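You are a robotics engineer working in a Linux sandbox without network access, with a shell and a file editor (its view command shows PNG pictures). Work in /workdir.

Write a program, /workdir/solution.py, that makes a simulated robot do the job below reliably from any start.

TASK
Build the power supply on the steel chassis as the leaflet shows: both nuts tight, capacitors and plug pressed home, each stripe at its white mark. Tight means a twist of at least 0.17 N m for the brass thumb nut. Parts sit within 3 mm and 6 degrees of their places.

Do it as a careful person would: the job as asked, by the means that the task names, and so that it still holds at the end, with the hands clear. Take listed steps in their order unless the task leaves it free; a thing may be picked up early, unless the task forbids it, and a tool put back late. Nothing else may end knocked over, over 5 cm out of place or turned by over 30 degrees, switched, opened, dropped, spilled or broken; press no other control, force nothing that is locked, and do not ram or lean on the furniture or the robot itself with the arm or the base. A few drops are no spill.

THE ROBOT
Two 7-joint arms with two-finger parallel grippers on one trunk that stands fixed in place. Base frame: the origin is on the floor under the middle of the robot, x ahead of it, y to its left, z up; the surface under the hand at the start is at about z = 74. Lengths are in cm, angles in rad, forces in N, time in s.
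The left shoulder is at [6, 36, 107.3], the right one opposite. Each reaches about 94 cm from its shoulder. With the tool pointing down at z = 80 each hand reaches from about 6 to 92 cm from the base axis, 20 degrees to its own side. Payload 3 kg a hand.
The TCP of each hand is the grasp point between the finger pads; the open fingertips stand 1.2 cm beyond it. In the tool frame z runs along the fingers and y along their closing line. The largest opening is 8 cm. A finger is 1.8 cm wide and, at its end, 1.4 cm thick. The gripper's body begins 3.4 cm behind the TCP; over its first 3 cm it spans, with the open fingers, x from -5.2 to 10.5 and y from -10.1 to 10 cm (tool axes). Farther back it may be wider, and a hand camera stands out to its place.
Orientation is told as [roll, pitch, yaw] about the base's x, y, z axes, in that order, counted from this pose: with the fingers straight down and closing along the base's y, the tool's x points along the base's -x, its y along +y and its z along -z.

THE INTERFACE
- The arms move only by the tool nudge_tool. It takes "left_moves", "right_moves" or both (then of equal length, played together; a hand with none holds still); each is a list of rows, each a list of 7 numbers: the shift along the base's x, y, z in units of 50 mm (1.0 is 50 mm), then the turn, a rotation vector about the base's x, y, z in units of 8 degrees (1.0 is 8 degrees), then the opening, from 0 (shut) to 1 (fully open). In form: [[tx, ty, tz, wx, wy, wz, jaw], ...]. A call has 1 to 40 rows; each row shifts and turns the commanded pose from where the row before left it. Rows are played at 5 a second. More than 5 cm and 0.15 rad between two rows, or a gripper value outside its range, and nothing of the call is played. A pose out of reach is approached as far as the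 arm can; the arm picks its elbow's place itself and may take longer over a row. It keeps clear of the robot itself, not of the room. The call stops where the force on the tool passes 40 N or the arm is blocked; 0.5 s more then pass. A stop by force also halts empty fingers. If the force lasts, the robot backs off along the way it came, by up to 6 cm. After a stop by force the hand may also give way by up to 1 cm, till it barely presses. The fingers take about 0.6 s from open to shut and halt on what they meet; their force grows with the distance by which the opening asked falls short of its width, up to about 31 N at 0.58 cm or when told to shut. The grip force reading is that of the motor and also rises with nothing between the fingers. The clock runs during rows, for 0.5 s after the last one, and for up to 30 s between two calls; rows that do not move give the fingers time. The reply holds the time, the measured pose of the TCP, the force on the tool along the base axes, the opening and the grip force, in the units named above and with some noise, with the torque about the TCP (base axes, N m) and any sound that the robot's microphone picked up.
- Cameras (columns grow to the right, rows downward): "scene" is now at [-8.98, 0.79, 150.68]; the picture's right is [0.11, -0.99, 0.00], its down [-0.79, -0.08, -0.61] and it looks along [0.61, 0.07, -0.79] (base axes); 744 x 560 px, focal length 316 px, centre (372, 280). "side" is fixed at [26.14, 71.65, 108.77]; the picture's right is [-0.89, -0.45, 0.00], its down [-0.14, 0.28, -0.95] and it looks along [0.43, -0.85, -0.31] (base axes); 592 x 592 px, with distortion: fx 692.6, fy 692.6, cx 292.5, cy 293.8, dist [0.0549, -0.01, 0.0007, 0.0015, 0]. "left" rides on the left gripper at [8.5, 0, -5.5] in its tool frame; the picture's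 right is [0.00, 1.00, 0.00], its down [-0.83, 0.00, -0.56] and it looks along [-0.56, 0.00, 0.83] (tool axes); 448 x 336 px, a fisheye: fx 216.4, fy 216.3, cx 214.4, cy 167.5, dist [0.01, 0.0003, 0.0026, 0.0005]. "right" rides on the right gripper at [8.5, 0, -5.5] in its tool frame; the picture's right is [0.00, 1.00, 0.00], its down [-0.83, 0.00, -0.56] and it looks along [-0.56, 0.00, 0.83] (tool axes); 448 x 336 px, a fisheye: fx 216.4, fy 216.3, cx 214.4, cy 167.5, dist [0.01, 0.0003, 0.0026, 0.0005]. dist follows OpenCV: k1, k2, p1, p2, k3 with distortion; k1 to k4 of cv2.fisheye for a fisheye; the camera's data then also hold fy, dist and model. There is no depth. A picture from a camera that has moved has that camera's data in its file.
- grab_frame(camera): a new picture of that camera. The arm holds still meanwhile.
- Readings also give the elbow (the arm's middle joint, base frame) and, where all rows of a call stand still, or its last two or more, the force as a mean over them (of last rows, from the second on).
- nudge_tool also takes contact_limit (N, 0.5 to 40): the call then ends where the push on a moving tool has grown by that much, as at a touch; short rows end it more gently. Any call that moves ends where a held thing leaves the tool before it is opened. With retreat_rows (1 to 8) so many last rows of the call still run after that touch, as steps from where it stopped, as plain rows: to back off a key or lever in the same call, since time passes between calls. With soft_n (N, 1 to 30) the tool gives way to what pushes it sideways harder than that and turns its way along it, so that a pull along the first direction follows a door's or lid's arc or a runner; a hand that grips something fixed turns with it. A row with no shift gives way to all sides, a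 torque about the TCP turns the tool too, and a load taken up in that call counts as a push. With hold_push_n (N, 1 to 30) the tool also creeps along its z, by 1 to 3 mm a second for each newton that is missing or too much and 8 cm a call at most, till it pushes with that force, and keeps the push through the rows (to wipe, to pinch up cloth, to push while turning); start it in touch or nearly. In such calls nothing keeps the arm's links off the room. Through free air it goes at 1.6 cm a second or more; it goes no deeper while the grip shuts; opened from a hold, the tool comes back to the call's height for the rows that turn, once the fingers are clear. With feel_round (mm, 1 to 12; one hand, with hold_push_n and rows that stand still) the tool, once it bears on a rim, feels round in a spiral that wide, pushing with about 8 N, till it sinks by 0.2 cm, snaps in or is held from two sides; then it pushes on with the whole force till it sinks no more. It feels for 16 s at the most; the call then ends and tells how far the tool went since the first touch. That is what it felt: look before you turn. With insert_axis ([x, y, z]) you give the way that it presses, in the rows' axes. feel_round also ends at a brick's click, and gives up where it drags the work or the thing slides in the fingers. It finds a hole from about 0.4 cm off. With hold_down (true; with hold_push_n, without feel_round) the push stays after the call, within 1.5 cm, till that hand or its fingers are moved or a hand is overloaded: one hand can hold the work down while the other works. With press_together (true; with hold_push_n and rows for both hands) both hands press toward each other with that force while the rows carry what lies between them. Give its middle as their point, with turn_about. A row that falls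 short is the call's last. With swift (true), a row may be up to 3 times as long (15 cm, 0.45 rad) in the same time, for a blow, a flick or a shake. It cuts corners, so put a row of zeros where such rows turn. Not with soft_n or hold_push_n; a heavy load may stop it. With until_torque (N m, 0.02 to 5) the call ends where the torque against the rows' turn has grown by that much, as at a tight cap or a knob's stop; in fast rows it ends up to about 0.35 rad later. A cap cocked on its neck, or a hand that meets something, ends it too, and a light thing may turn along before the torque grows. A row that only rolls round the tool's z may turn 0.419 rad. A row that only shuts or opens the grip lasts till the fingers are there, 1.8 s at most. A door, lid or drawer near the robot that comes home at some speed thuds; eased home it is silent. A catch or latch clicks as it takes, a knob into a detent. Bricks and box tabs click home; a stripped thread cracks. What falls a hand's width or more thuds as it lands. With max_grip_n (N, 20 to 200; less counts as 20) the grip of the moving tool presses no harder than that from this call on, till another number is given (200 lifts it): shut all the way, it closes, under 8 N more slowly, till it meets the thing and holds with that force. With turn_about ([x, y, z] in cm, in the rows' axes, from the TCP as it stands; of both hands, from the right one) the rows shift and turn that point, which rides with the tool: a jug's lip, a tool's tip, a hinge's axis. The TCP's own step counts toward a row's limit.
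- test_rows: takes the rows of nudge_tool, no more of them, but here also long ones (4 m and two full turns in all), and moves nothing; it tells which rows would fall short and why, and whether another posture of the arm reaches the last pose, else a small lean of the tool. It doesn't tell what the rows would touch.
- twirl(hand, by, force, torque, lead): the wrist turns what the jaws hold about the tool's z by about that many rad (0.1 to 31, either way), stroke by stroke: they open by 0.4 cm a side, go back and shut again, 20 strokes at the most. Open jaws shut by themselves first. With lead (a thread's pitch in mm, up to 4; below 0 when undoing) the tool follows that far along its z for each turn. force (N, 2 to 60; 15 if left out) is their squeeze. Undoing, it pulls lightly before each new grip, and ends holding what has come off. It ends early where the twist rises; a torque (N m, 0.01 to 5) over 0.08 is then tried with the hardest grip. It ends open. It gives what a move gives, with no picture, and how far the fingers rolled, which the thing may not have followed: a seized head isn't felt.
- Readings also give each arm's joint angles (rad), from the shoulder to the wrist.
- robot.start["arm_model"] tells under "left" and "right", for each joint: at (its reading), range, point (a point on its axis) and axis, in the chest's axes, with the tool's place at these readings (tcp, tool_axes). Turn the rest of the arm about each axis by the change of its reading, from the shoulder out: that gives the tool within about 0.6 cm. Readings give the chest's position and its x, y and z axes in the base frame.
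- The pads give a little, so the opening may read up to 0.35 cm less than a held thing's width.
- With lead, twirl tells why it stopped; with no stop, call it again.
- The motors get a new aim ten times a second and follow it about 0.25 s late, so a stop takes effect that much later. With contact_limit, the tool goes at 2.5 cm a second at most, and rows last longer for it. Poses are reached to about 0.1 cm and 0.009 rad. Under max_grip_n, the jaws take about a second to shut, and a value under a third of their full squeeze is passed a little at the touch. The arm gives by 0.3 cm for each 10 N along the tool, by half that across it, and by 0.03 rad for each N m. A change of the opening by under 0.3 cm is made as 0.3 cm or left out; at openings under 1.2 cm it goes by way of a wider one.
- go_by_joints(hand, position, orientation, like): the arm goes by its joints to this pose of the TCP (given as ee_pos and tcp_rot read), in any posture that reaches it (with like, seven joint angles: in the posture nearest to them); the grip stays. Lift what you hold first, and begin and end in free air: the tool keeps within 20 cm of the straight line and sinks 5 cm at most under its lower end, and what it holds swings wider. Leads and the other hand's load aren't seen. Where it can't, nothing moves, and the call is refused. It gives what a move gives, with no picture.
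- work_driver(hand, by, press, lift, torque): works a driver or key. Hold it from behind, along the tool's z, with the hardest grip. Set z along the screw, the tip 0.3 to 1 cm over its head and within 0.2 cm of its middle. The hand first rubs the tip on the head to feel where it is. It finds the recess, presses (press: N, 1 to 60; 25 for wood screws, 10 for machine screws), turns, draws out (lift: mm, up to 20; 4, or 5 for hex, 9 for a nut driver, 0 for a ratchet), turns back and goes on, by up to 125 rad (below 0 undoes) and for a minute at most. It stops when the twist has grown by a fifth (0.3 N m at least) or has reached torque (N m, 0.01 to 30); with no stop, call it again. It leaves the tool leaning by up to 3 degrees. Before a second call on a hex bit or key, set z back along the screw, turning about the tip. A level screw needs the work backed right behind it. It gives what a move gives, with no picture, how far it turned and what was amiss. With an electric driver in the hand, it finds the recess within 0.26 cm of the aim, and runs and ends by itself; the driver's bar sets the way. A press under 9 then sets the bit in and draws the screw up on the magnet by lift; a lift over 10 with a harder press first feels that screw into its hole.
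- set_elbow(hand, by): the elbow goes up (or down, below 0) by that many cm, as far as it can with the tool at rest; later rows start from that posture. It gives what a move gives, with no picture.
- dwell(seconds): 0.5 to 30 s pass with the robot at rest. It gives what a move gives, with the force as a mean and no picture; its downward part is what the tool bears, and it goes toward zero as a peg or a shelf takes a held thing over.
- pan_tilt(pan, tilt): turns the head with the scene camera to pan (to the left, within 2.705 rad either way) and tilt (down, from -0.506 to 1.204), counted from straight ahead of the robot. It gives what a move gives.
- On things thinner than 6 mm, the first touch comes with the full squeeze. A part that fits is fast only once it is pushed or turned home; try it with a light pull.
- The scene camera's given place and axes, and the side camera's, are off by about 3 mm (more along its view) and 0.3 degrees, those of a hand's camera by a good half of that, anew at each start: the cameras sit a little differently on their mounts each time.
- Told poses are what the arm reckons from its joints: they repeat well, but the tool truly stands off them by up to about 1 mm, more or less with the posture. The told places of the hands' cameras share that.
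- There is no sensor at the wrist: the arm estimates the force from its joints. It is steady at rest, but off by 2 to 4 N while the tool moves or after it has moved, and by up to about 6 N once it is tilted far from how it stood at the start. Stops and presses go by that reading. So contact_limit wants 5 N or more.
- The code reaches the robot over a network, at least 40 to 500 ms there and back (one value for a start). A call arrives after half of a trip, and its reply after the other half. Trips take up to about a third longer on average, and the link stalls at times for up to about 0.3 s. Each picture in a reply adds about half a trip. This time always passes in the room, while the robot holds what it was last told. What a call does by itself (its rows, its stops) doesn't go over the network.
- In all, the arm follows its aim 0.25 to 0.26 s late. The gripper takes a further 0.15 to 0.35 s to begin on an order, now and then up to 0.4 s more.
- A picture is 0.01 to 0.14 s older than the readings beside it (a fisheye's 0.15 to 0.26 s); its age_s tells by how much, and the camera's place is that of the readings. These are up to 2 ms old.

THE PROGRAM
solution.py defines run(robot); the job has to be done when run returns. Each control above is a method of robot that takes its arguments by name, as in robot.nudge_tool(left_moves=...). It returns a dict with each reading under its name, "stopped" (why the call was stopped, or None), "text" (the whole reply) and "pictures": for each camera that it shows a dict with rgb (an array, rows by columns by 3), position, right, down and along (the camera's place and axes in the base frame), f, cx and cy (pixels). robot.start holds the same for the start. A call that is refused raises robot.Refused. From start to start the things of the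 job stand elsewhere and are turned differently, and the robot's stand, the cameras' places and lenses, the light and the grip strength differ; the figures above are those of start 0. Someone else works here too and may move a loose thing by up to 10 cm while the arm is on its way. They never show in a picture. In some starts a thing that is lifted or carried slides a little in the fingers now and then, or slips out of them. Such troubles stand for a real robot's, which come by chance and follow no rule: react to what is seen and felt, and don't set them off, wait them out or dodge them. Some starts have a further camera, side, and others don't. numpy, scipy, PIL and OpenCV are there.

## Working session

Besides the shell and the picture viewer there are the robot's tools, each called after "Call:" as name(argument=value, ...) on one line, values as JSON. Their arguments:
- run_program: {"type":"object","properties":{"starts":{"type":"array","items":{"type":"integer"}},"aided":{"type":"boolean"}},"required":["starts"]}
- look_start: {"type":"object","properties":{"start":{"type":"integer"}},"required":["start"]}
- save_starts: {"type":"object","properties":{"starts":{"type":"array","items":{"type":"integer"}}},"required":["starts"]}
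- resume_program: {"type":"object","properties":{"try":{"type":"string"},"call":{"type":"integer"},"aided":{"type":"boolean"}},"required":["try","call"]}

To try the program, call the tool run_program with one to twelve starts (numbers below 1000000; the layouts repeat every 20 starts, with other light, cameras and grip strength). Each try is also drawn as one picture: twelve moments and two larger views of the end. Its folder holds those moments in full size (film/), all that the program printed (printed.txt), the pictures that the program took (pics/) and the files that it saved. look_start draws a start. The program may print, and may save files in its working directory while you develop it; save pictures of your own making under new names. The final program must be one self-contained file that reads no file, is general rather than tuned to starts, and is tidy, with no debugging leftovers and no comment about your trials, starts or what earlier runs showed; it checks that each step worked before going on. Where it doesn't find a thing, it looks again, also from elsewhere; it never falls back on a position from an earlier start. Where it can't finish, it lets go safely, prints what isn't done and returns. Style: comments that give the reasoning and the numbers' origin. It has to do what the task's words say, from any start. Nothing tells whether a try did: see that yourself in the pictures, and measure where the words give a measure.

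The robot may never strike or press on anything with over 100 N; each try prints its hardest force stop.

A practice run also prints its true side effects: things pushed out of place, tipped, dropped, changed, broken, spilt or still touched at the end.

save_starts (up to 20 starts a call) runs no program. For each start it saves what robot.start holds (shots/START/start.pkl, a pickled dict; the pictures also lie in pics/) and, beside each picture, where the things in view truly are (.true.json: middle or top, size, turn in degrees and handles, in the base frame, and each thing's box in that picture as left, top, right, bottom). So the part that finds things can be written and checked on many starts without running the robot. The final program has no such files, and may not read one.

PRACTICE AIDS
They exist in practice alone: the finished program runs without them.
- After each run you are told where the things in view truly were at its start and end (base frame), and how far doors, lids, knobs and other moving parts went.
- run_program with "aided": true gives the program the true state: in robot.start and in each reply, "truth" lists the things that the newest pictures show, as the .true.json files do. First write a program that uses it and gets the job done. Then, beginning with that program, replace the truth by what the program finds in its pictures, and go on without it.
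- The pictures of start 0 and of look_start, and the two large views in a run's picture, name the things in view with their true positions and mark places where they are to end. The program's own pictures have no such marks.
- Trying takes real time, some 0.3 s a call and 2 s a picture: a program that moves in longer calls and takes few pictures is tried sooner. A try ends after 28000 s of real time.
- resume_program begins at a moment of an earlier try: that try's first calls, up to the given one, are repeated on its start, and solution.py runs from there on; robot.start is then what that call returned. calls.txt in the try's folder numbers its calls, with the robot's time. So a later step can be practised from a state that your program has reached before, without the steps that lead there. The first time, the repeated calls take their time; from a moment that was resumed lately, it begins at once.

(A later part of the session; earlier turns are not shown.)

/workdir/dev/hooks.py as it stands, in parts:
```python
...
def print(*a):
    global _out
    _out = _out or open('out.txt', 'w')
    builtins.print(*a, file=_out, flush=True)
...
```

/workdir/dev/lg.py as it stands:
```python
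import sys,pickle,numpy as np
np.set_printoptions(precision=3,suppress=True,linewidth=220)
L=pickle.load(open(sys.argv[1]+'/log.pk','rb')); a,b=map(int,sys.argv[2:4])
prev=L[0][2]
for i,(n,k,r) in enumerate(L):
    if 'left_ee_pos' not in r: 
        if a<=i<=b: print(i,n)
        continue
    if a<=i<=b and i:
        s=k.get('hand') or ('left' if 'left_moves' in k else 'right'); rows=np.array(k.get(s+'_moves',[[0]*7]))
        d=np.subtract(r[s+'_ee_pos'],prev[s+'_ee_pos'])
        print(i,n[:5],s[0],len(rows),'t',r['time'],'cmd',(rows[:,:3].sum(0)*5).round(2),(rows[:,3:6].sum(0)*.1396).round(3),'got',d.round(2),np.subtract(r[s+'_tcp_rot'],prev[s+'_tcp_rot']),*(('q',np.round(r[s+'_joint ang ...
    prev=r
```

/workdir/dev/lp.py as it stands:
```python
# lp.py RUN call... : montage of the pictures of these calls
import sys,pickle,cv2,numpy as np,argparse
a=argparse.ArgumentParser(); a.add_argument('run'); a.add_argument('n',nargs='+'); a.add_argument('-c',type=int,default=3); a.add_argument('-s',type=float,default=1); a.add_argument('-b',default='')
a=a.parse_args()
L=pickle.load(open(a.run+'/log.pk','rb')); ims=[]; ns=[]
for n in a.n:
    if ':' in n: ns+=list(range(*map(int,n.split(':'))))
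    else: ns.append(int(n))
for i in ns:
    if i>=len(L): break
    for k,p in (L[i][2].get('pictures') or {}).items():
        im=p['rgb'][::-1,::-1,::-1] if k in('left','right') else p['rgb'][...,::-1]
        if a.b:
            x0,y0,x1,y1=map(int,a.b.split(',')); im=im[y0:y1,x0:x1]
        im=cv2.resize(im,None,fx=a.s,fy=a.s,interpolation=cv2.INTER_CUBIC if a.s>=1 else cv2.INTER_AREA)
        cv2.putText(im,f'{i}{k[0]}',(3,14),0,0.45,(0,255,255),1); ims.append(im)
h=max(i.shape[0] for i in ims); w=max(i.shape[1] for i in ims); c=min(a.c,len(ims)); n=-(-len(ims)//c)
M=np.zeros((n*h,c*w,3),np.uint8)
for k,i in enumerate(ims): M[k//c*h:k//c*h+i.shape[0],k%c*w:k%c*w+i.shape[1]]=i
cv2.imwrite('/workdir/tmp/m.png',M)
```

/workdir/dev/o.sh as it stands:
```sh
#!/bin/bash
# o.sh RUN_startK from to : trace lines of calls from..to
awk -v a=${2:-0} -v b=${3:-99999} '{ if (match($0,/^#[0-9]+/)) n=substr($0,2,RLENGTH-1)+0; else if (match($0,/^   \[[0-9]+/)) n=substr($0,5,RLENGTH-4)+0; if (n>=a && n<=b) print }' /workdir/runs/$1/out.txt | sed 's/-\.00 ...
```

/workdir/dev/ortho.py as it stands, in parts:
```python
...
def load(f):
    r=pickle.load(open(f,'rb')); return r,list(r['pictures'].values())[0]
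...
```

```bash
cd /workdir && cat src/50_finding.py; cat dev/v1.py
```

```text
# ---------------------------------------------------------------------------- finding things
# Maps of the bench have a row for each x and a column for each y within the arms' reach.

CELL = 0.25
MAP_CORNER = np.array([15.0, -60.0])
MAP = MAP_CORNER + CELL * np.moveaxis(np.indices((340, 480)), 0, -1)


def cells(points):
    index = np.rint((points[..., :2] - MAP_CORNER) / CELL).astype(int)
    return tuple(np.clip(index[..., i], 0, MAP.shape[i] - 1) for i in (0, 1))


def stamp(heights, solids, pose, corner=MAP_CORNER):
    """Raise a map to each solid's top wherever that solid covers it."""
    for solid in solids:
        points = apply(pose, corners(solid))
        outline = cv2.convexHull(np.rint((points[:, :2] - corner)[:, ::-1] / CELL * 16).astype(np.int32))
        covered = cv2.fillConvexPoly(np.zeros(heights.shape, np.uint8), outline, 1, shift=4) > 0
        heights[covered] = np.maximum(heights[covered], points[:, 2].max())
    return heights


def biggest_patch(mask):
    """The rectangle round the largest connected part of a mask."""
    outlines = cv2.findContours(mask.astype(np.uint8), cv2.RETR_EXTERNAL, cv2.CHAIN_APPROX_SIMPLE)[0]
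    patch = np.zeros(mask.shape, np.uint8)
    if outlines:
        rectangle = cv2.boxPoints(cv2.minAreaRect(max(outlines, key=cv2.contourArea)))
        cv2.fillConvexPoly(patch, np.rint(rectangle).astype(np.int32), 1)
    return patch > 0


def from_above(views, colour, z):
    """A map of how much of the colour the views show at the height z; near views count most."""
    total, weights = np.zeros((2, *MAP.shape[:2]), np.float32)
    coarse = cv2.resize(MAP, None, fx=0.25, fy=0.25, interpolation=cv2.INTER_AREA)
    coarse = np.dstack([coarse, np.full(coarse.shape[:2], z)])
    for view in views:
        nearness = (30 / np.maximum(norm(coarse - view.camera[:3, 3], axis=-1), 30)) ** 4
        table = np.dstack([view.pixels(coarse), nearness]).astype(np.float32)
        u, v, nearness = cv2.split(cv2.resize(table, None, fx=4, fy=4))
        shown, clear = (cv2.remap(image.astype(np.float32), u, v, cv2.INTER_LINEAR)
                        for image in (view.colours[colour], view.clear))
        total += shown * clear * nearness
        weights += clear * nearness
    return total / (weights + 0.01)


def shown_share(view, kind, pose):
    """How much of the thing lies in the clear part of the view."""
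    pixels = view.pixels(apply(pose, list(product(*np.linspace(*bounds(kind.marked), 4).T))))
    return cv2.remap(view.clear.astype(np.float32), pixels[None].astype(np.float32), None, 0).mean()


def best_views(views, kind, pose, count=3):
    """The views that show most pixels of the thing."""
    def size(view):
        return shown_share(view, kind, pose) / norm(view.camera[:3, 3] - apply(pose, kind.middle))
    return [view for view in sorted(views, key=size)[-count:] if shown_share(view, kind, pose) > 0.4]


def overlap(kind, pose, views):
    """How well the kind's colour fills its outline, and only that (0 to 1); and a better place."""
    low, high = bounds(kind.marked)
    frame = apply(pose, list(product(*np.linspace(low - 0.5, high + 0.5, 3).T)))
    level = apply(pose, kind.middle)[2]
    both, either, pull = 0, 1, np.zeros(3)
    for view in views:
        pixels, last = view.pixels(frame), (view.lens.width - 1, view.lens.height - 1)
        window = np.rint(np.linspace(*np.clip([pixels.min(0), pixels.max(0)], 0, last), 40))
        u, v = np.meshgrid(*window.astype(int).T)
        face = cast(kind.solids, pose, view.camera, view.lens.rays(u, v))[0].reshape(u.shape)
        drawn = np.isin(face, kind.marked_faces) & view.clear[v, u]
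        beside = (spread_out(drawn, 4) > 0) & ~view.alike[v, u]
        seen = view.colours[kind.colour][v, u] & view.clear[v, u] & (beside | (face > 0))
        both, either = both + (drawn & seen).sum(), either + (drawn | seen).sum()
        if seen.any() and drawn.any():
            ends = [view.on_level(u[mask], v[mask], level).mean(0) for mask in (drawn, seen)]
            pull += (ends[1] - ends[0]) * (drawn | seen).sum()
    return both / either, shift(*pull / either) @ pose


Sighting = namedtuple("Sighting", "score kind pose overlap share")


def scored(kind, guess, views, spread, frame, **options):
    """Fit the kind near the guess, and score it by colour and edges: 1 is as usual."""
    found = fit(kind.solids, guess, views, spread, frame, **options)
    filled = overlap(kind, found.pose, views)[0]
    return Sighting(filled * found.share / kind.usual_match, kind, found.pose, filled, found.share)


def best_of(sightings):
    return max(filter(None, sightings), key=lambda seen: seen.score, default=None)


def can_roll(kind, pose):
    return kind is CAPACITOR and 1 < tilt(pose) < 2


def sighting(kind, guess, views, rise, **options):
    """The kind near the guess as it rests on something level, whose height is known to within rise."""
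    swing = 0.3 if kind.period or 0.1 < tilt(guess) < 3 else 0
    frame = placed(turn(z=heading(guess, 2)), apply(guess, kind.middle))
    return scored(kind, guess, views, [0.5, 0.5, rise, 0.3 * can_roll(kind, guess), 0, swing], frame, **options)


def fit_print(kind, guess, view, rise=0.05, tip=0.0):
    """The chassis or the block by its flat marks, which are sharper than any of its edges. In case
    it has moved too far for them, they are also tried where its colour and outline put it."""
    moved = guess
    for _ in range(3):
        moved = overlap(kind, moved, [view])[1]
    moved = fit(kind.marked, moved, [view], [0.5, 0.5, 0, 0, 0, 0.1], shrinks=(4, 2)).pose
    face, *marks = board_print() if kind is CHASSIS else block_print()
    return max((fit(marks, pose, [view.within(view.outline([face], pose))],
                    [0.3, 0.3, rise, tip, tip, 0.02], rounds=10) for pose in (guess, moved)),
               key=lambda found: found.share)


def identify(kind, guesses, views, rise=0.15):
    """The best sighting among guesses whose place is rough and whose heading is unknown."""
    views = best_views(views, kind, guesses[0])
    size = norm(np.subtract(*bounds(kind.solids)))
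    ranked = []
    for guess in guesses:
        period = FULL_TURN if 0.1 < tilt(guess) < 3 else kind.period
        middle = shift(*apply(guess, kind.middle))
        # The outline of a long thing has already told its heading, but for a half turn.
        for yaw in np.arange(0, max(period - 0.01, 0.01), np.pi if size > 12 else np.pi / 8):
            pose = overlap(kind, middle @ turn(z=yaw) @ inv(middle) @ guess, views)[1]
            ranked.append(overlap(kind, pose, views))
    ranked.sort(key=lambda entry: -entry[0])
    distance = min((norm(view.camera[:3, 3] - guesses[0][:3, 3]) for view in views), default=30)
    shrink = int(np.clip(7 * size / distance, 1, 4))    # which leaves it about 30 pixels long
    rough = partial(sighting, kind, views=views, rise=rise, shrinks=(shrink,), rounds=5)
    best = best_of(rough(pose) for filled, pose in ranked[:16] if filled > max(0.3, 0.85 * ranked[0][0]))
    if best and best.overlap > 0.5 and can_roll(kind, best.pose):
        middle = shift(*kind.middle)
        best = best_of(rough(best.pose @ middle @ turn(x=end, z=roll) @ inv(middle))
                       for end in (0, np.pi) for roll in np.arange(12) * np.pi / 6)
    return best and sighting(kind, best.pose, views, rise, shrinks=(shrink, (shrink + 1) // 2))


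def likely_places(kind, rests, views, allowed, count):
    """Where the kind's colour has its outline, seen from above: lists of guesses, one a rest."""
    reach = int(norm(np.subtract(*bounds(kind.marked))) / 2 / CELL) + 6
    layers = []
    for rest in rests:
        x, y, z = apply(rest, kind.middle)
        shown = from_above(views, kind.colour, z)
        period = np.pi if kind.period or tilt(rest) > 0.1 else 0.01
        poses = [turn(z=yaw) @ shift(-x, -y, 0) @ rest for yaw in np.arange(0, period, 2 / (reach - 6))]
        scores = []
        for pose in poses:
            outline = stamp(np.zeros((2 * reach + 1,) * 2), kind.marked, pose, -reach * CELL) > 0
            inside, beside = (cv2.filter2D(shown, -1, kernel.astype(np.float32))
                              for kernel in (outline, spread_out(outline, min(4, reach // 4)) - outline))
            scores.append(inside / (outline.sum() + beside))
        layers.append((poses, np.max(scores, 0), np.argmax(scores, 0)))
    best = np.max([score for _, score, _ in layers], 0).astype(np.float32)
    best *= allowed & (best == spread_out(best, 2 / CELL))
    for _ in range(count):
        cell = np.unravel_index(best.argmax(), best.shape)
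        if best[cell] < 0.2:
            return
        yield [shift(*MAP[cell], 0) @ poses[which[cell]] for poses, _, which in layers]
        best[norm(MAP - MAP[cell], axis=-1) < 2] = 0


LEAFLET_HALF_WIDTH, LEAFLET_SLOPE = 21.0, 26.5 / 19.3


def find_leaflet(views, allowed):
    """The middle of the leaflet's foot, a step up in brightness as long as the sheet is wide."""
    light, grey = (from_above(views, colour, 0.1) for colour in ("light", "grey"))
    step = np.clip((np.roll(light, -1, 0) - np.roll(light, 1, 0)) / 0.6, 0, 1) * np.roll(grey, -3, 0)
    step *= allowed
    reach = int(LEAFLET_HALF_WIDTH / CELL)
    best, foot = 0.2, None
    for yaw in np.arange(-20, 20.1, 0.5) * DEG:
        x, y, _ = apply(turn(z=yaw), np.outer(np.arange(-reach, reach + 1), [0, 1, 0])).T + reach
        line = np.zeros((2 * reach + 1,) * 2, np.float32)
        line[np.rint(x).astype(int), np.rint(y).astype(int)] = 1
        score = cv2.filter2D(step, -1, line / line.sum(), borderType=cv2.BORDER_CONSTANT)
        if score.max() > best:
            best = score.max()
            foot = shift(*MAP[np.unravel_index(score.argmax(), score.shape)], 0) @ turn(z=yaw)
    return foot
import sys,glob,time,pickle,os,json
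os.environ['OMP_NUM_THREADS']='1'; os.environ['OPENBLAS_NUM_THREADS']='1'
sys.path.insert(0,'/workdir/dev')
from ortho import load,truth,tile
for f in sorted(glob.glob('/workdir/src/*.py')): exec(compile(open(f).read(),f,'exec'))
np.set_printoptions(precision=3,suppress=True,linewidth=200)
s=open('/workdir/dev/vis0.py').read(); exec(s[s.index('a=np.arctan2'):])
def tpose(t):
    n=t['name']; c=np.array(t['centre']); y=t['yaw']*DEG
    if n=='blue capacitor': return shift(*c)@(turn(z=y+np.pi/2)@turn(x=-np.pi/2)@turn(z=np.pi/2) if t['tilt']>45 else turn(z=y+np.pi))@shift(0,0,-1.8)
    if n=='orange terminal plug': return shift(*c)@turn(z=y)@turn(x=t['tilt']*DEG)@turn(z=np.pi)@shift(0,0,-.55)
    return shift(*c[:2],t['foot_top_z'][0])@turn(z=y)
SOL={'steel chassis':chassis_solids(),'rubber disc':disc_solids(2.6),'steel disc':disc_solids(2.4),'ring transformer':transformer_solids(),'finned heat sink':sink_solids(),'square rectifier':rectifier_solids(),'brass thumb nut':nut_solids(),'blue capacitor':capacitor_solids(),'orange terminal plug':plug_solids(),'capacitor block':block_solids()}
KN={'steel chassis':CHASSIS,'capacitor block':BLOCK,'rubber disc':RUBBER_DISC,'steel disc':STEEL_DISC,'ring transformer':TRANSFORMER,'finned heat sink':SINK,'square rectifier':RECTIFIER,'brass thumb nut':NUT,'blue capacitor':CAPACITOR,'orange terminal plug':PLUG}
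PAL={'grey':(190,190,190),'mat':(120,110,60),'green':(0,200,0),'blue':(255,0,0),'orange':(0,90,255),'brass':(0,255,255),'wood':(120,160,220),'dark':(0,0,0)}
def classes(v):
    im=np.zeros((336,448,3),np.uint8)
    for n,c in PAL.items(): im[v.colours[n]]=c
    im[~v.clear]=(90,0,90); return im[::-1,::-1].copy()
def pic(v): return v.rgb[::-1,::-1,::-1].astype(np.uint8).copy()
def trace(*a): pass
_tp=tpose
def tpose(t): return raised(_tp(t),-74)@shift(8*(t['name']=='steel chassis'),0,0)
def oldview(f):
    r,p=load(f); return r,View(p,None,raised(toolof(r),-74),inv(toolof(r))@told_camera(p),r['width'])
def err(K,pose,T):
    n=[k for k,v in KN.items() if v is K][0]
    tt=min((t for t in T if t['name']==n),key=lambda t:apart(tpose(t),pose),default=None)
    if tt is None: return 99,0
    d=difference(pose,tpose(tt))
    return norm(apply(pose,K.middle)-apply(tpose(tt),K.middle)), (abs(wrap(d[5],K.period)) if K.period and tilt(pose)<.1 else np.arccos(np.clip(pose[:3,2]@tpose(tt)[:3,2],-1,1)))/DEG
def hmap(b,h=None):
    h=b.heights() if h is None else h
    im=cv2.applyColorMap(np.clip(np.sqrt(np.maximum(h,0))*60,0,255).astype(np.uint8),cv2.COLORMAP_JET); im[(h<=0)]=(60,60,60); im[(h<=0)&b.mat]=(120,110,60); return im[::-1,::-1].copy()
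```

```bash
cd /workdir && python3 dev/lg.py runs/019_start57 259 272 q; python3 dev/lp.py runs/019_start57 270 275:285 -c 2
```

```text
259 dwell r 1 t 417.1 cmd [0 0 0] [0. 0. 0.] got [0.01 0.01 0.  ] [0. 0. 0.] q [-1.07 -0.54  0.33  2.8   0.21  0.87 -0.92]  {'seconds': 0.5}
260 grab_frame
261 nudge l 27 t 425.8 cmd [-16.27  78.1   15.52] [-0.001  0.003  1.576] got [-16.36  77.98  15.61] [-0.003 -0.001  1.578] q [-0.43 -0.55 -0.36  2.81 -0.24  0.87 -0.58]  
262 nudge r 27 t 429.1 cmd [ -6.58  79.75 -17.07] [0.004 0.003 2.781] got [-1.41 19.89 -4.16] [0.008 0.002 0.694] q [-1.16 -1.72  1.2   3.03  1.21  1.76 -1.75]  
263 set_e r 1 t 430.1 cmd [0 0 0] [0. 0. 0.] got [ 0.01 -0.01  0.  ] [0.002 0.    0.   ] q [-1.16 -1.72  1.2   3.03  1.21  1.76 -1.75]  {'hand': 'right', 'by': 30}
264 nudge r 21 t 431.3 cmd [ -5.14  59.84 -12.92] [ 0.006 -0.003  2.088] got [ 0.09  1.04 -0.11] [0.    0.    0.035] q [-1.12 -1.72  1.2   3.03  1.21  1.76 -1.74]  
265 set_e r 1 t 432.2 cmd [0 0 0] [0. 0. 0.] got [ 0.01 -0.01  0.  ] [0. 0. 0.] q [-1.12 -1.72  1.2   3.03  1.21  1.76 -1.74]  {'hand': 'right', 'by': 30}
266 nudge r 21 t 433.4 cmd [ -5.24  58.81 -12.81] [ 0.006 -0.003  2.053] got [ 0.08  1.14 -0.23] [0.007 0.005 0.044] q [-1.07 -1.72  1.21  3.03  1.21  1.77 -1.74]  
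267 set_e r 1 t 434.3 cmd [0 0 0] [0. 0. 0.] got [ 0.   -0.02 -0.01] [0. 0. 0.] q [-1.07 -1.72  1.21  3.03  1.22  1.77 -1.74]  {'hand': 'right', 'by': 30}
268 nudge r 5 t 435.1 cmd [  0.     0.   -12.57] [0. 0. 0.] got [ 0.21 -0.06 -0.97] [0.002 0.004 0.   ] q [-1.07 -1.72  1.26  3.03  1.26  1.76 -1.74]  
269 dwell r 1 t 436.2 cmd [0 0 0] [0. 0. 0.] got [0.   0.   0.01] [0. 0. 0.] q [-1.07 -1.72  1.26  3.03  1.26  1.76 -1.74]  {'seconds': 0.5}
270 grab_frame
271 dwell r 1 t 438.2 cmd [0 0 0] [0. 0. 0.] got [0. 0. 0.] [0. 0. 0.] q [-1.07 -1.72  1.26  3.03  1.26  1.76 -1.74]  {'seconds': 1}
272 nudge r 7 t 440.2 cmd [0. 0. 3.] [0. 0. 0.] got [-0.01  0.    3.01] [-0.002 -0.002  0.   ] q [-1.03 -1.56  1.08  3.01  1.06  1.63 -1.68]  
```

View /workdir/tmp/m.png

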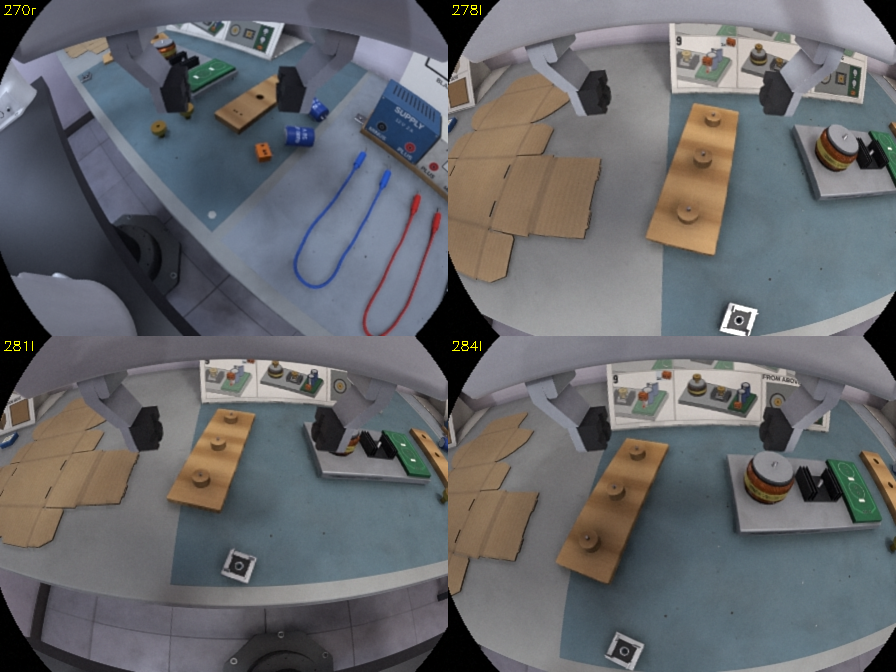

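```bash
cd /workdir && W=200 dev/o.sh 019_start48 95 106; echo; W=200 dev/o.sh 019_start48 345 420
```

```text
#98 hold rubber [44.46 1.21 7.08] err[-.04 .01 -.02] 0.86 0.86
   [101 t=202.1] touch
   [102 t=203.2] the force on the tool passed its limit at 49 N (the readings are from after the stop)
#102 down l p[44.39 1.28 2.81] F[-0.3 -1.  -0.1] w5.1 [.04 -.03 -.40]

   [348 twirl t=648.3]  | fingers rolled: 20.071 / strokes: 7
   [349 twirl t=694.5] the twist at the wrist rose to the torque asked for | fingers rolled: 8.378 / strokes: 5
#349 twirl l p[44.81 9.52 5.40] F[-2.3 -0.5  0.1] w3.64 -0.29
#371 wring 0.01 [.19 .29 .16 .06 .22 .06 .04 0 .09 .15 -.04 -.02 -.06]
#381 base chassi [45.32 8.91 3.09] err[.62 .01 -.01] y87 0.32 [.17 .30 -.01 0 0 .02]
#381 base chassi [45.31 8.91 3.09] err[.61 .01 -.01] y87 0.33 [0 0 -.01 0 0 0]
Setback: the chassis is not where it was.
#392 search chassis [44.72 8.87 2.98] err[.02 -.03 -.12] y87 tilt 0 [.99 .98 .98]
#392 seated? [-.25 -.26 .46] 0.00 0.18
#392 move ===== thumb nut left screw grip 0 gap 0.80 bite 0.90 cost 1.80 [44.98 9.21 5.83 -.07 0 0] [44.75 9.47 5.13 -.05 0 0]
#395 part thumb  [44.64 9.48 4.48] err[-.16 -.02 .58] 0.83 0.83 0.83 [-.35 .28 0 0 0 0]
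#399 part thumb  [44.35 9.54 4.39] err[-.45 .04 .49] 0.75 0.78 0.73 [-.29 .06 -.09 0 0 0]
#402 shut l p[44.32 9.54 5.70] F[-1.2  0.7  0.9] w2.35 [-.03 0 -.04 .01 0 0]
#404 grip thumb  [44.35 9.54 4.39] err[-.45 .04 .49]
   [405 t=781.4] the held thing left the tool
Setback: the thumb nut slipped out.
#417 search thumb nut [45.73 8.61 3.71] err[.83 -.49 -.19] tilt 63 [1.01 .51]
Setback: there is no room to grip the thumb nut.
```

```bash
cd /workdir && W=200 dev/o.sh 019_start58 345 425
```

```text
#347 hold thumb  [47.35 4.40 5.30] 0.72 0.72
   [353 t=653.4] touch
#354 nut on r p[47.30 4.40 5.75] F[-1.3 -3.3  4.7] w2.4 -0.25
   [355 twirl t=685.1]  | fingers rolled: 9.425 / strokes: 4
#355 down r p[47.32 4.37 5.62] F[ 0.  -1.5 -0.4] w3.82 [-.05 -.01 -.32]
#364 base chassi [47.35 4.96 3.11] 0.81 [.01 -.01 .01 0 0 0]
#364 part thumb  [47.37 4.38 4.25] 0.86 0.87 1.43 [-.02 .03 .35 0 0 0]
#364 seated? [-.02 .02 .35] 0.00 0.00
#367 base chassi [47.34 4.97 3.11] 0.90 [0 .01 .01 0 0 0]
   [374 twirl t=781.4]  | fingers rolled: 18.85 / strokes: 7
   [375 twirl t=844.1]  | fingers rolled: 12.584 / strokes: 7
   [376 twirl t=897.4] the twist at the wrist rose to the torque asked for | fingers rolled: 3.648 / strokes: 6
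#376 twirl r p[47.32 4.32 5.73] F[-0.9  0.4  0.3] w3.64 0.02
#398 wring -0.19 [.15 .21 .19 .29 .20 .05 .10 .25 .15 .02 .04 -.21 -.07]
#408 base chassi [47.30 4.93 3.08] 0.91 [-.05 -.04 -.02 0 0 0]
#408 part thumb  [47.30 4.34 3.90] 0.85 0.84 1.52 [-.03 -.03 0 0 0 0]
#408 seated? [-.01 .01 0] 0.00 0.00
Setback: there is no room to grip the thumb nut.
#419 search thumb nut [30.85 -8.16 1.13] tilt 180 [1.29 1.29 1.15]
Setback: there is no room to grip the thumb nut.
```

```bash
cd /workdir && W=200 dev/o.sh 019_start48 325 347; python3 - <<'E'
import pickle,numpy as np
for run,a,b in (('019_start48',346,372),('019_start58',374,399)):
    L=pickle.load(open(f'runs/{run}/log.pk','rb'))
    for i in range(a,b):
        n,k,r=L[i]
        if 'left_ee_pos' not in r: continue
        s=k.get('hand') or ('left' if 'left_moves' in k else 'right')
        ch=[(t['centre'][:2],t['yaw']) for t in r.get('truth',[]) or [] if t['name']=='steel chassis']
        print(i,n[:5],r[s+'_ee_pos'],r[s+'_tcp_rot'][2],r[s+'_wrist_force'],r[s+'_moment'][2],r[s+'_width'],r[s+'_grasp_force'],r[s+'_joint angles'][6])
E
python3 dev/lp.py runs/019_start48 340:346 372:382 -c 2
```

```text
   [325 t=522.5] touch
   [326 t=523.6] touch
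#326 nut on l p[45.05 9.21 5.70] F[-0.5 -0.4  0.2] w2.24 -0.22
   [327 twirl t=553.6]  | fingers rolled: 9.425 / strokes: 4
#327 down l p[44.99 9.20 5.68] F[-1.3 -0.5 -0.3] w3.57 [-.07 0 -.46]
#336 base chassi [45.00 8.61 3.07] err[0 .01 -.03] y86 0.91 [.01 .01 -.03 0 0 0]
#336 part thumb  [44.99 9.21 4.24] err[-.01 .01 -.06] 0.84 0.85 1.41 [.05 -.01 .34 0 0 0]
#336 seated? [0 .06 .34] 0.00 0.18
#339 base chassi [44.96 8.61 3.08] err[-.04 .01 -.02] y86 0.91 [-.04 0 -.02 0 0 0]
346 nudge [45.05, 9.23, 80.77] -0.255 [-0.6, -0.8, -0.7] 0.09 3.57 0.1 0.466
347 nudge [45.05, 9.15, 79.65] -0.255 [-0.8, -0.1, 0.0] 0.06 3.57 0.1 0.48
348 twirl [44.88, 9.35, 79.47] 1.652 [-0.6, 0.2, 0.6] 0.04 3.57 0.1 -3.327
349 twirl [44.81, 9.52, 79.41] -2.977 [-2.3, -0.5, 0.1] -0.1 3.64 0.0 -1.84
350 nudge [44.81, 9.52, 79.39] -1.881 [-0.6, 0.3, 0.2] -0.06 3.64 0.0 -0.885
351 nudge [44.82, 9.52, 79.4] -1.932 [-0.2, -0.1, -0.7] -0.02 3.64 0.0 -0.929
352 nudge [44.81, 9.5, 79.4] -1.978 [-0.4, -0.5, -1.1] 0.01 3.64 0.1 -0.967
353 nudge [44.79, 9.5, 79.39] -2.03 [-1.8, -0.5, -0.3] 0.02 3.64 0.1 -1.021
354 nudge [44.79, 9.49, 79.41] -2.081 [-1.8, -0.4, -0.8] -0.01 3.64 0.0 -1.061
355 nudge [44.75, 9.54, 79.44] -2.133 [-1.0, -0.2, -1.2] 0.02 3.64 0.1 -1.108
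356 nudge [44.75, 9.53, 79.46] -2.18 [-1.6, -1.3, -1.6] -0.09 3.64 0.1 -1.147
357 nudge [44.77, 9.56, 79.46] -2.229 [-1.6, -0.9, -2.1] 0.13 3.64 0.1 -1.19
358 nudge [44.76, 9.55, 79.45] -2.227 [-0.8, -2.5, -2.1] 0.22 2.31 30.0 -1.189
359 nudge [44.76, 9.55, 79.45] -2.274 [0.5, -1.7, -1.9] 0.2 2.31 30.2 -1.229
360 nudge [44.76, 9.54, 79.46] -2.325 [-0.8, 0.0, -1.0] 0.3 2.35 30.5 -1.272
361 nudge [44.79, 9.57, 79.46] -2.375 [0.0, -1.5, -1.2] 0.17 2.35 30.2 -1.318
362 nudge [44.77, 9.55, 79.46] -2.419 [-1.2, -1.9, -1.6] 0.07 2.38 30.2 -1.354
363 nudge [44.76, 9.54, 79.46] -2.473 [-0.3, -0.6, -1.2] 0.23 2.41 30.3 -1.4
364 nudge [44.77, 9.54, 79.46] -2.522 [-0.5, -0.3, -1.2] 0.07 2.41 30.0 -1.442
365 nudge [44.8, 9.55, 79.46] -2.576 [-0.2, -0.4, -0.1] 0.05 2.41 29.8 -1.491
366 nudge [44.79, 9.54, 79.46] -2.627 [-0.4, 0.6, -0.4] 0.01 2.41 30.1 -1.527
367 nudge [44.78, 9.53, 79.46] -2.679 [-0.1, 0.1, -1.0] 0.1 2.41 29.4 -1.581
368 nudge [44.79, 9.54, 79.46] -2.73 [-0.2, 0.3, -0.7] 0.16 2.38 30.1 -1.625
369 nudge [44.8, 9.53, 79.46] -2.777 [-0.7, -1.2, 0.1] -0.03 2.38 29.8 -1.662
370 nudge [44.8, 9.52, 79.46] -2.833 [-1.1, 0.5, 2.3] -0.01 2.35 29.4 -1.716
371 nudge [44.83, 9.52, 79.45] -2.882 [0.3, -1.4, 0.5] -0.05 2.31 30.4 -1.758
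374 twirl [47.34, 4.35, 79.64] -1.588 [-1.0, 0.1, 0.1] -0.16 3.58 0.1 2.077
375 twirl [47.29, 4.35, 79.6] -1.84 [0.4, -0.7, 0.3] -0.21 3.58 0.0 2.077
376 twirl [47.32, 4.32, 79.73] 0.356 [-0.9, 0.4, 0.3] -0.39 3.64 0.1 0.293
377 nudge [47.24, 4.32, 79.68] 1.456 [-0.5, -0.8, -0.4] -0.2 3.64 0.1 -0.635
378 nudge [47.31, 4.34, 79.72] 1.409 [-0.6, -0.6, -0.7] -0.34 3.64 0.0 -0.595
379 nudge [47.34, 4.3, 79.71] 1.356 [-0.4, -0.8, -0.4] -0.26 3.64 0.0 -0.552
380 nudge [47.33, 4.31, 79.7] 1.305 [-0.5, -1.1, 0.1] -0.21 3.64 0.0 -0.508
381 nudge [47.33, 4.31, 79.7] 1.258 [-0.1, 0.1, -0.2] -0.27 3.64 0.0 -0.466
382 nudge [47.36, 4.27, 79.71] 1.206 [0.2, -0.3, -0.7] -0.07 3.64 0.0 -0.422
383 nudge [47.29, 4.32, 79.72] 1.161 [0.4, -1.1, 0.1] -0.27 3.64 0.0 -0.38
384 nudge [47.29, 4.31, 79.69] 1.107 [-0.2, -1.0, 0.0] -0.13 3.64 0.1 -0.335
385 nudge [47.3, 4.3, 79.7] 1.112 [0.5, -1.5, 0.2] -0.05 2.25 28.0 -0.339
386 nudge [47.31, 4.31, 79.7] 1.066 [0.0, -0.5, -0.9] -0.04 2.29 27.8 -0.3
387 nudge [47.31, 4.3, 79.7] 1.016 [-0.4, -0.8, 0.3] 0.02 2.32 28.1 -0.257
388 nudge [47.31, 4.3, 79.7] 0.96 [0.3, -0.1, -1.3] 0.0 2.35 27.7 -0.209
389 nudge [47.31, 4.31, 79.7] 0.916 [0.2, -0.7, -0.3] 0.1 2.36 28.2 -0.171
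390 nudge [47.31, 4.31, 79.7] 0.864 [-0.6, -2.9, 0.0] 0.01 2.38 28.1 -0.148
391 nudge [47.31, 4.31, 79.7] 0.817 [-0.1, -0.9, -0.9] -0.14 2.39 28.1 -0.106
392 nudge [47.31, 4.31, 79.7] 0.763 [-0.2, -0.9, -0.5] -0.09 2.39 28.0 -0.059
393 nudge [47.32, 4.32, 79.7] 0.711 [0.6, -1.4, -0.4] 0.06 2.39 27.5 -0.014
394 nudge [47.31, 4.31, 79.7] 0.66 [-1.0, -0.4, -0.1] -0.04 2.38 27.9 0.03
395 nudge [47.31, 4.32, 79.7] 0.61 [-0.2, -1.3, -0.7] -0.17 2.36 27.8 0.073
396 nudge [47.31, 4.32, 79.71] 0.56 [0.8, -1.3, -0.2] -0.15 2.35 28.0 0.115
397 nudge [47.31, 4.32, 79.71] 0.508 [0.0, -1.0, 0.4] -0.4 2.32 28.1 0.162
398 nudge [47.31, 4.32, 79.71] 0.458 [-0.3, -0.9, -0.7] -0.26 2.28 27.7 0.206
```

View /workdir/tmp/m.png

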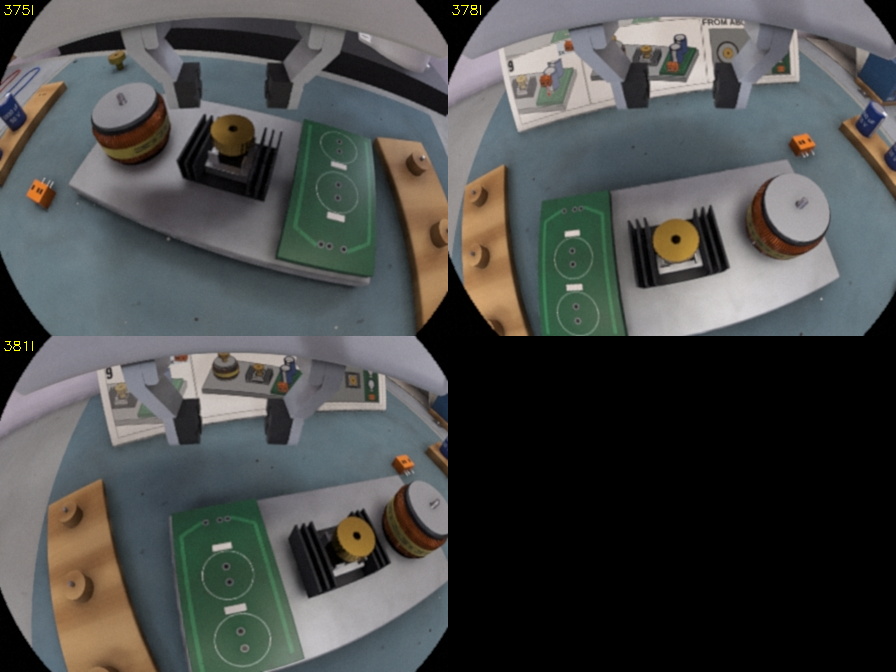

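```bash
cd /workdir && W=200 dev/o.sh 019_start58 0 70 | grep -v base | cut -c1-140; W=200 dev/o.sh 019_start58 308 335; python3 dev/lp.py runs/019_start58 316 326:330 414:420 -c 2; ls runs/019_start58 runs/019_start58/film | head -30
```

```text
#32 search chassis [46.91 5.10 3.34] err[-.39 .10 .24] y-90 tilt 0 [1.10]
#55 cal left [-.20 .05 .16 0 0 0] -0.01 6.98 5
#313 base chassi [47.34 4.94 3.12] 0.89 [0 -.03 .02 0 0 0]
#313 part rectif [47.32 4.36 2.80] 0.59 0.65 1.10 [-.01 -.02 .06 0 0 0]
#313 seated? [-.02 -.01 .06] 0.21 0.23
#313 seated? [-.02 -.01 .06] 0.21 0.23
#313 move ===== thumb nut right screw grip 0 gap 0.80 bite 0.90 cost 2.11 [36.61 -9.05 2.55 2.88 0 0] [47.33 4.34 5.25 2.88 0 0]
#316 part thumb  [36.46 -9.28 1.20] 0.00 0.00 -0.00 [-.16 -.23 0 0 0 0]
Setback: the thumb nut is not where it was.
#327 search thumb nut [30.89 -8.12 .95] tilt 180 [1.25 .83]
#327 move ===== thumb nut right screw grip 0 gap 0.80 bite 0.90 cost 2.40 [40.59 -25.99 2.55 2.36 0 0] [47.33 4.34 5.25 2.88 0 0]
#330 part thumb  [40.61 -26.00 1.20] 0.83 0.83 1.51 [.02 -.01 0 0 0 0]
#334 part thumb  [40.62 -26.00 1.20] 0.83 0.83 1.47 [0 0 0 0 0 0]
runs/019_start58:
cal.pk
calls.txt
film
film.png
log.pk
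out.txt
pics
printed.txt
solution.py

runs/019_start58/film:
00_0s.png
01_37s.png
02_77s.png
03_110s.png
04_181s.png
05_250s.png
06_347s.png
07_479s.png
08_685s.png
09_897s.png
10_1066s.png
11_1216s.png
```

View /workdir/tmp/m.png

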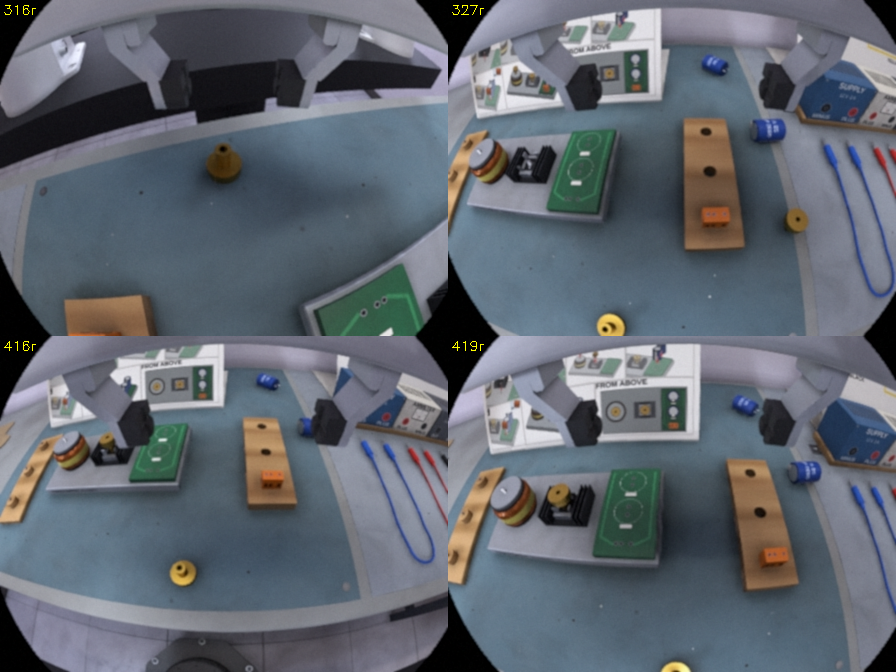

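```bash
cd /workdir && W=190 dev/o.sh 019_start44 718 740; echo ...; W=190 dev/o.sh 019_start44 1095 1160 | grep -v " base "; python3 dev/lg.py runs/019_start44 726 731
```

```text
#723 UNWIND l p[31.02 59.99 25.02] F[-2.2  0.2  1.6] w3.24 [-2.85 .98 2.08 2.73 -.88 1.21 -.08]
#727 part capaci [56.60 -29.02 1.49] err[-.10 -.02 -.01] y123 t90 0.93 0.93 0.97 [0 -.01 0 -.01 .01 -.01]
#731 part capaci [56.62 -29.01 1.50] err[-.08 -.01 0] y123 t90 0.92 0.91 1.12 [.01 0 .01 0 0 .01]
   [732 t=1429.4] touch
   [733 t=1430.7] touch
Setback: the hand met something.
...
#1097 part plug [44.22 -20.12 1.95] err[-.08 .08 -.65] y-88 t180 0.85 0.85 1.29 [-.08 .07 0 0 0 -3.13]
Setback: the plug has moved.
#1099 move ===== plug right press grip 0 gap 0.80 bite 0.90 cost 3.10 [44.22 -20.12 2.74 .05 0 0] [55.13 5.82 3.74 -.17 0 0]
#1102 part plug [44.20 -20.15 1.95] err[-.10 .05 -.65] y-88 t180 0.79 0.79 1.12 [-.02 -.03 0 0 0 -.02]
#1106 part plug [44.20 -20.16 1.96] err[-.10 .04 -.64] y-88 t180 0.80 0.81 0.93 [0 0 .01 0 0 0]
#1110 shut r p[44.16 -20.19 2.71] F[-1.8  1.3 -0.1] w2.34 [-.03 -.03 -.03 0 .01 0]
#1112 grip plug [44.20 -20.19 1.96] err[-.10 .01 -.74] y-88 t180
#1117 hold plug [55.94 5.63 8.79] err[-.16 .03 -.71] y-99 t179 0.68 0.68
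#1126 pins on r p[55.01 5.81 3.90] F[-1.   1.4  1. ] w2.34 0.20
   [1127 t=2343.4]  | the right went: [-0.07, -0.2, -0.04]
#1127 felt r p[54.98 5.68 3.68] F[ 1.3 -1.1  9.1] w2.34 [.05 -.17 .02]
#1127 down r p[54.98 5.68 3.68] F[ 1.3 -1.1  9.1] w2.34 [.05 -.17 .02]
#1137 part plug [55.01 5.71 3.05] err[-.09 .11 -.65] y-101 t180 0.79 0.81 1.27 [-.01 .04 .10 .01 -.01 -.01]
#1137 seated? [-.16 .09 .10] 0.67 0.49
   [1148 t=2380.7] touch
   [1149 t=2382.1] touch
#1149 top l p[55.28 5.84 6.13] F[-1.5  0.3  2.9] w0.0 0.73
   [1150 t=2390.0] touch
#1150 top l p[55.38 5.79 6.13] F[-1.7 -0.6  4.5] w0.0 0.73
Setback: the plug is not home yet.
#1154 seated? [-.13 .18 .10] 0.74 0.49
   [1160 t=2407.2] touch
726 dwell r 1 t 1421.2 cmd [0 0 0] [0. 0. 0.] got [ 0.01  0.   -0.01] [ 0.     0.    -0.002] p [53.91, -25.01, 82.56] F [-1.5, 2.0, -1.6] w 4.6  {'seconds': 0.5}
727 grab_frame
728 nudge r 5 t 1424.6 cmd [ 3.18 -4.74 -2.98] [-0.006  0.019 -0.013] got [ 3.2  -4.77 -2.96] [ 0.019 -0.012 -0.016] p [57.11, -29.78, 79.6] F [-2.6, 1.5, -0.6] w 4.6  
729 nudge r 4 t 1426.0 cmd [-0.02  0.03 -1.09] [-0.006 -0.004  0.003] got [ 0.03  0.1  -1.08] [0.004 0.008 0.   ] p [57.14, -29.68, 78.52] F [-0.5, 0.4, -0.5] w 4.6  {'contact_limit': 10}
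730 dwell r 1 t 1427.1 cmd [0 0 0] [0. 0. 0.] got [ 0.   -0.01  0.01] [0. 0. 0.] p [57.14, -29.69, 78.53] F [-0.5, 0.4, -0.6] w 4.6  {'seconds': 0.5}
731 grab_frame
```

```bash
cd /workdir && W=230 dev/o.sh 019_start51 500 530; echo ...; W=230 dev/o.sh 019_start59 490 512
```

```text
#505 part plug [42.17 -8.95 .64] err[-.03 .05 -.06] y-92 t90 0.86 0.85 1.69 [-.02 .03 -.03 -.01 0 0]
#505 move ===== plug left stand grip 0 gap 0.80 bite 0.48 cost 8.68 [41.08 -8.91 1.97 -3.18 .96 0] [52.24 -15.46 3.00 -.01 -.61 0]
#514 part plug [42.12 -9.09 .68] err[-.08 -.09 -.02] y-92 t90 0.89 0.89 1.76 [-.05 -.14 0 0 0 0]
   [519 t=1317.1]  | left hand out of reach, approached as far as the arm can: row 3 (row 3: joint 1, 2 at its end (1 is at the shoulder); short by 0.4 cm and 0.017 rad)
#523 part plug [42.09 -9.07 .64] err[-.11 -.07 -.06] y-92 t90 0.84 0.82 1.54 [-.03 .01 -.05 0 0 0]
   [524 t=1323.4]  | left hand out of reach, approached as far as the arm can: row 1 (row 1: joint 1, 2 at its end (1 is at the shoulder); short by 0.5 cm and 0.0 rad)
Setback: the arm fell short.
...
#495 part plug [35.31 -1.81 .69] err[.01 -.01 -.01] y-103 t90 0.87 0.87 1.72 [-.02 0 .02 0 0 0]
#495 move ===== plug left stand grip 0 gap 0.80 bite 0.48 cost 9.30 [34.24 -1.57 1.97 -3.36 .96 0] [42.20 -15.49 3.01 0 -.61 0]
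   [499 t=1035.0]  | left hand out of reach, approached as far as the arm can: row 13 (row 13: joint 2, 4 at its end (1 is at the shoulder); short by 2.5 cm and 0.122 rad)
   [501 t=1037.4]  | left hand out of reach, approached as far as the arm can: row 5 (row 5: the arm would meet the robot's body; short by 2.1 cm and 0.105 rad)
   [503 t=1039.5]  | left hand out of reach, approached as far as the arm can: row 3 (row 3: the arm would meet the robot's body; short by 2.4 cm and 0.122 rad)
   [505 t=1041.1]  | left hand out of reach, approached as far as the arm can: row 1 (row 1: joint 2, 4 at its end (1 is at the shoulder); short by 2.1 cm and 0.0 rad)
#507 part plug [35.28 -2.17 .68] err[-.02 -.37 -.02] y-103 t90 0.60 0.60 1.12 [-.03 -.36 0 0 0 -.01]
   [508 t=1043.9]  | left hand out of reach, approached as far as the arm can: row 3 (row 3: the arm would meet the robot's body; short by 2.2 cm and 0.122 rad)
   [510 t=1045.9]  | left hand out of reach, approached as far as the arm can: row 3 (row 3: the arm would meet the robot's body; short by 2.2 cm and 0.122 rad)
   [512 t=1048.0]  | left hand out of reach, approached as far as the arm can: row 3 (row 3: the arm would meet the robot's body; short by 2.2 cm and 0.122 rad)
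```

```bash
cd /workdir && grep -h "=====" runs/019*/out.txt | grep -E "stand|lay" | awk '{print $4,$5,$6,$8,$14}' | sort | uniq -c | sort -k6 -n | awk '{printf "%s:%s/%s/%s/g%s/%s  ",$1,substr($2,1,3),substr($3,1,1),$4,$5,$6}'; echo; python3 dev/lg.py runs/019_start44 1138 1152; python3 dev/lp.py runs/019_start44 727 731 1131:1145 -c 3
```

```text
1:thu/n/right/ggrip/cost  1:cap/r/lay/g0/2.11  2:cap/r/lay/g0/2.44  1:cap/r/lay/g0/2.46  1:cap/r/lay/g0/2.53  8:cap/r/lay/g0/2.54  1:cap/r/lay/g0/2.57  2:cap/r/lay/g0/2.61  1:tra/l/lay/g0/2.73  1:cap/r/lay/g0/2.82  1:plu/r/lay/g0/2.95  1:cap/r/lay/g0/3.04  1:cap/r/lay/g0/3.10  1:plu/r/lay/g0/3.13  1:cap/r/lay/g0/3.56  1:cap/r/lay/g1/3.63  1:cap/r/lay/g0/3.64  1:plu/r/lay/g0/3.65  1:cap/r/lay/g0/3.66  1:cap/r/lay/g1/3.66  1:cap/r/lay/g1/3.73  1:plu/r/lay/g2/4.01  1:plu/r/lay/g2/4.20  1:cap/r/lay/g1/4.32  1:cap/r/stand/g0/4.87  1:cap/r/stand/g0/4.93  1:cap/r/lay/g6/5.02  1:cap/r/stand/g0/5.05  1:cap/r/stand/g0/5.07  1:cap/r/stand/g0/5.09  1:cap/r/stand/g0/5.12  1:cap/r/stand/g0/5.19  1:cap/r/stand/g0/5.20  2:cap/r/stand/g0/5.22  1:cap/r/stand/g0/5.29  1:cap/r/stand/g0/5.38  1:cap/r/stand/g0/5.56  1:rec/l/lay/g7/5.85  1:cap/r/stand/g0/6.91  1:plu/l/stand/g0/7.54  1:plu/l/stand/g0/7.98  1:plu/l/stand/g0/8.19  30:plu/l/stand/g0/8.68  2:plu/l/stand/g0/8.69  1:plu/l/stand/g0/8.81  1:plu/l/stand/g0/9.26  1:plu/l/stand/g0/9.27  1:plu/l/stand/g0/9.28  1:plu/l/stand/g0/9.29  1:plu/l/stand/g0/9.30  2:plu/l/stand/g0/9.32  1:plu/l/stand/g0/9.48  
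1138 nudge r 24 t 2362.1 cmd [-24.88 -65.71  15.55] [-0.002 -0.002  0.171] got [-24.81 -65.8   15.55] [ 0.002 -0.002  0.168] p [31.07, -60.09, 99.02] F [0.3, 2.3, -1.5] w 3.24  
1139 set_e r 1 t 2363.4 cmd [0 0 0] [0. 0. 0.] got [ 0.03  0.04 -0.02] [-0.002  0.     0.001] p [31.1, -60.05, 99.0] F [-1.0, 1.0, -1.6] w 3.24  {'hand': 'right', 'by': 30}
1140 nudge r 4 t 2364.8 cmd [-0.1   0.05  0.02] [-0.002  0.     0.002] got [-0.05  0.03  0.01] [0.    0.002 0.   ] p [31.05, -60.02, 99.01] F [-1.4, 0.0, -1.3] w 3.24  
1141 set_e r 1 t 2365.9 cmd [0 0 0] [0. 0. 0.] got [-0.02  0.   -0.02] [0. 0. 0.] p [31.03, -60.02, 98.99] F [-0.9, -0.4, -2.8] w 3.24  {'hand': 'right', 'by': 30}
1142 nudge r 4 t 2367.3 cmd [-0.03  0.02  0.03] [-0.002 -0.002  0.002] got [-0.02  0.01  0.02] [-0.009 -0.002 -0.002] p [31.01, -60.01, 99.01] F [0.3, 0.8, -0.2] w 3.24  
1143 nudge l 22 t 2373.0 cmd [ 23.49 -57.04 -15.52] [-0.002  0.001 -0.781] got [ 23.56 -57.03 -15.59] [ 0.    -0.002 -0.78 ] p [54.57, 3.0, 83.42] F [-1.6, 0.5, 2.0] w 0.0  
1144 dwell r 1 t 2374.1 cmd [0 0 0] [0. 0. 0.] got [0.01 0.02 0.  ] [0. 0. 0.] p [31.02, -59.99, 99.02] F [1.1, 1.2, -1.6] w 3.24  {'seconds': 0.5}
1145 grab_frame
1146 nudge l 4 t 2377.1 cmd [ 0.64  2.8  -0.27] [ 0.     0.003 -0.   ] got [ 0.6   2.82 -0.2 ] [0. 0. 0.] p [55.17, 5.83, 83.22] F [-2.0, -0.3, 1.0] w 0.0  
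1147 nudge l 8 t 2379.4 cmd [ 0.04 -0.02 -2.84] [ 0.     0.003 -0.   ] got [ 0.09  0.   -2.95] [-0.007  0.007  0.   ] p [55.26, 5.83, 80.27] F [-2.5, -0.7, 2.3] w 0.0  {'contact_limit': 10}
1148 nudge l 8 t 2380.7 cmd [ 0.    0.   -1.19] [0. 0. 0.] got [-0.01  0.02 -0.15] [0. 0. 0.] p [55.25, 5.85, 80.12] F [-1.7, -0.7, 4.1] w 0.0 STOP {'contact_limit': 6}
1149 nudge l 7 t 2382.1 cmd [ 0.    0.   -1.04] [0. 0. 0.] got [ 0.03 -0.01 -0.01] [0. 0. 0.] p [55.28, 5.84, 80.11] F [-1.5, 0.3, 2.9] w 0.0 STOP {'contact_limit': 6}
1150 nudge l 40 t 2390.0 cmd [-0.06 -0.03 -1.79] [ 0.    -0.007 -0.   ] got [ 0.1  -0.05  0.  ] [ 0.003 -0.01  -0.002] p [55.38, 5.79, 80.11] F [-1.7, -0.6, 4.5] w 0.0 STOP {'contact_limit': 30}
1151 nudge l 6 t 2391.8 cmd [-0.17  0.02  2.27] [0.005 0.002 0.002] got [-0.25  0.07  2.16] [0.006 0.007 0.002] p [55.13, 5.86, 82.27] F [-0.4, -0.8, 1.2] w 0.0  
1152 dwell r 1 t 2393.4 cmd [0 0 0] [0. 0. 0.] got [0. 0. 0.] [0. 0. 0.] p [31.01, -60.0, 99.02] F [0.0, 0.6, -0.9] w 3.24  {'seconds': 1}
```

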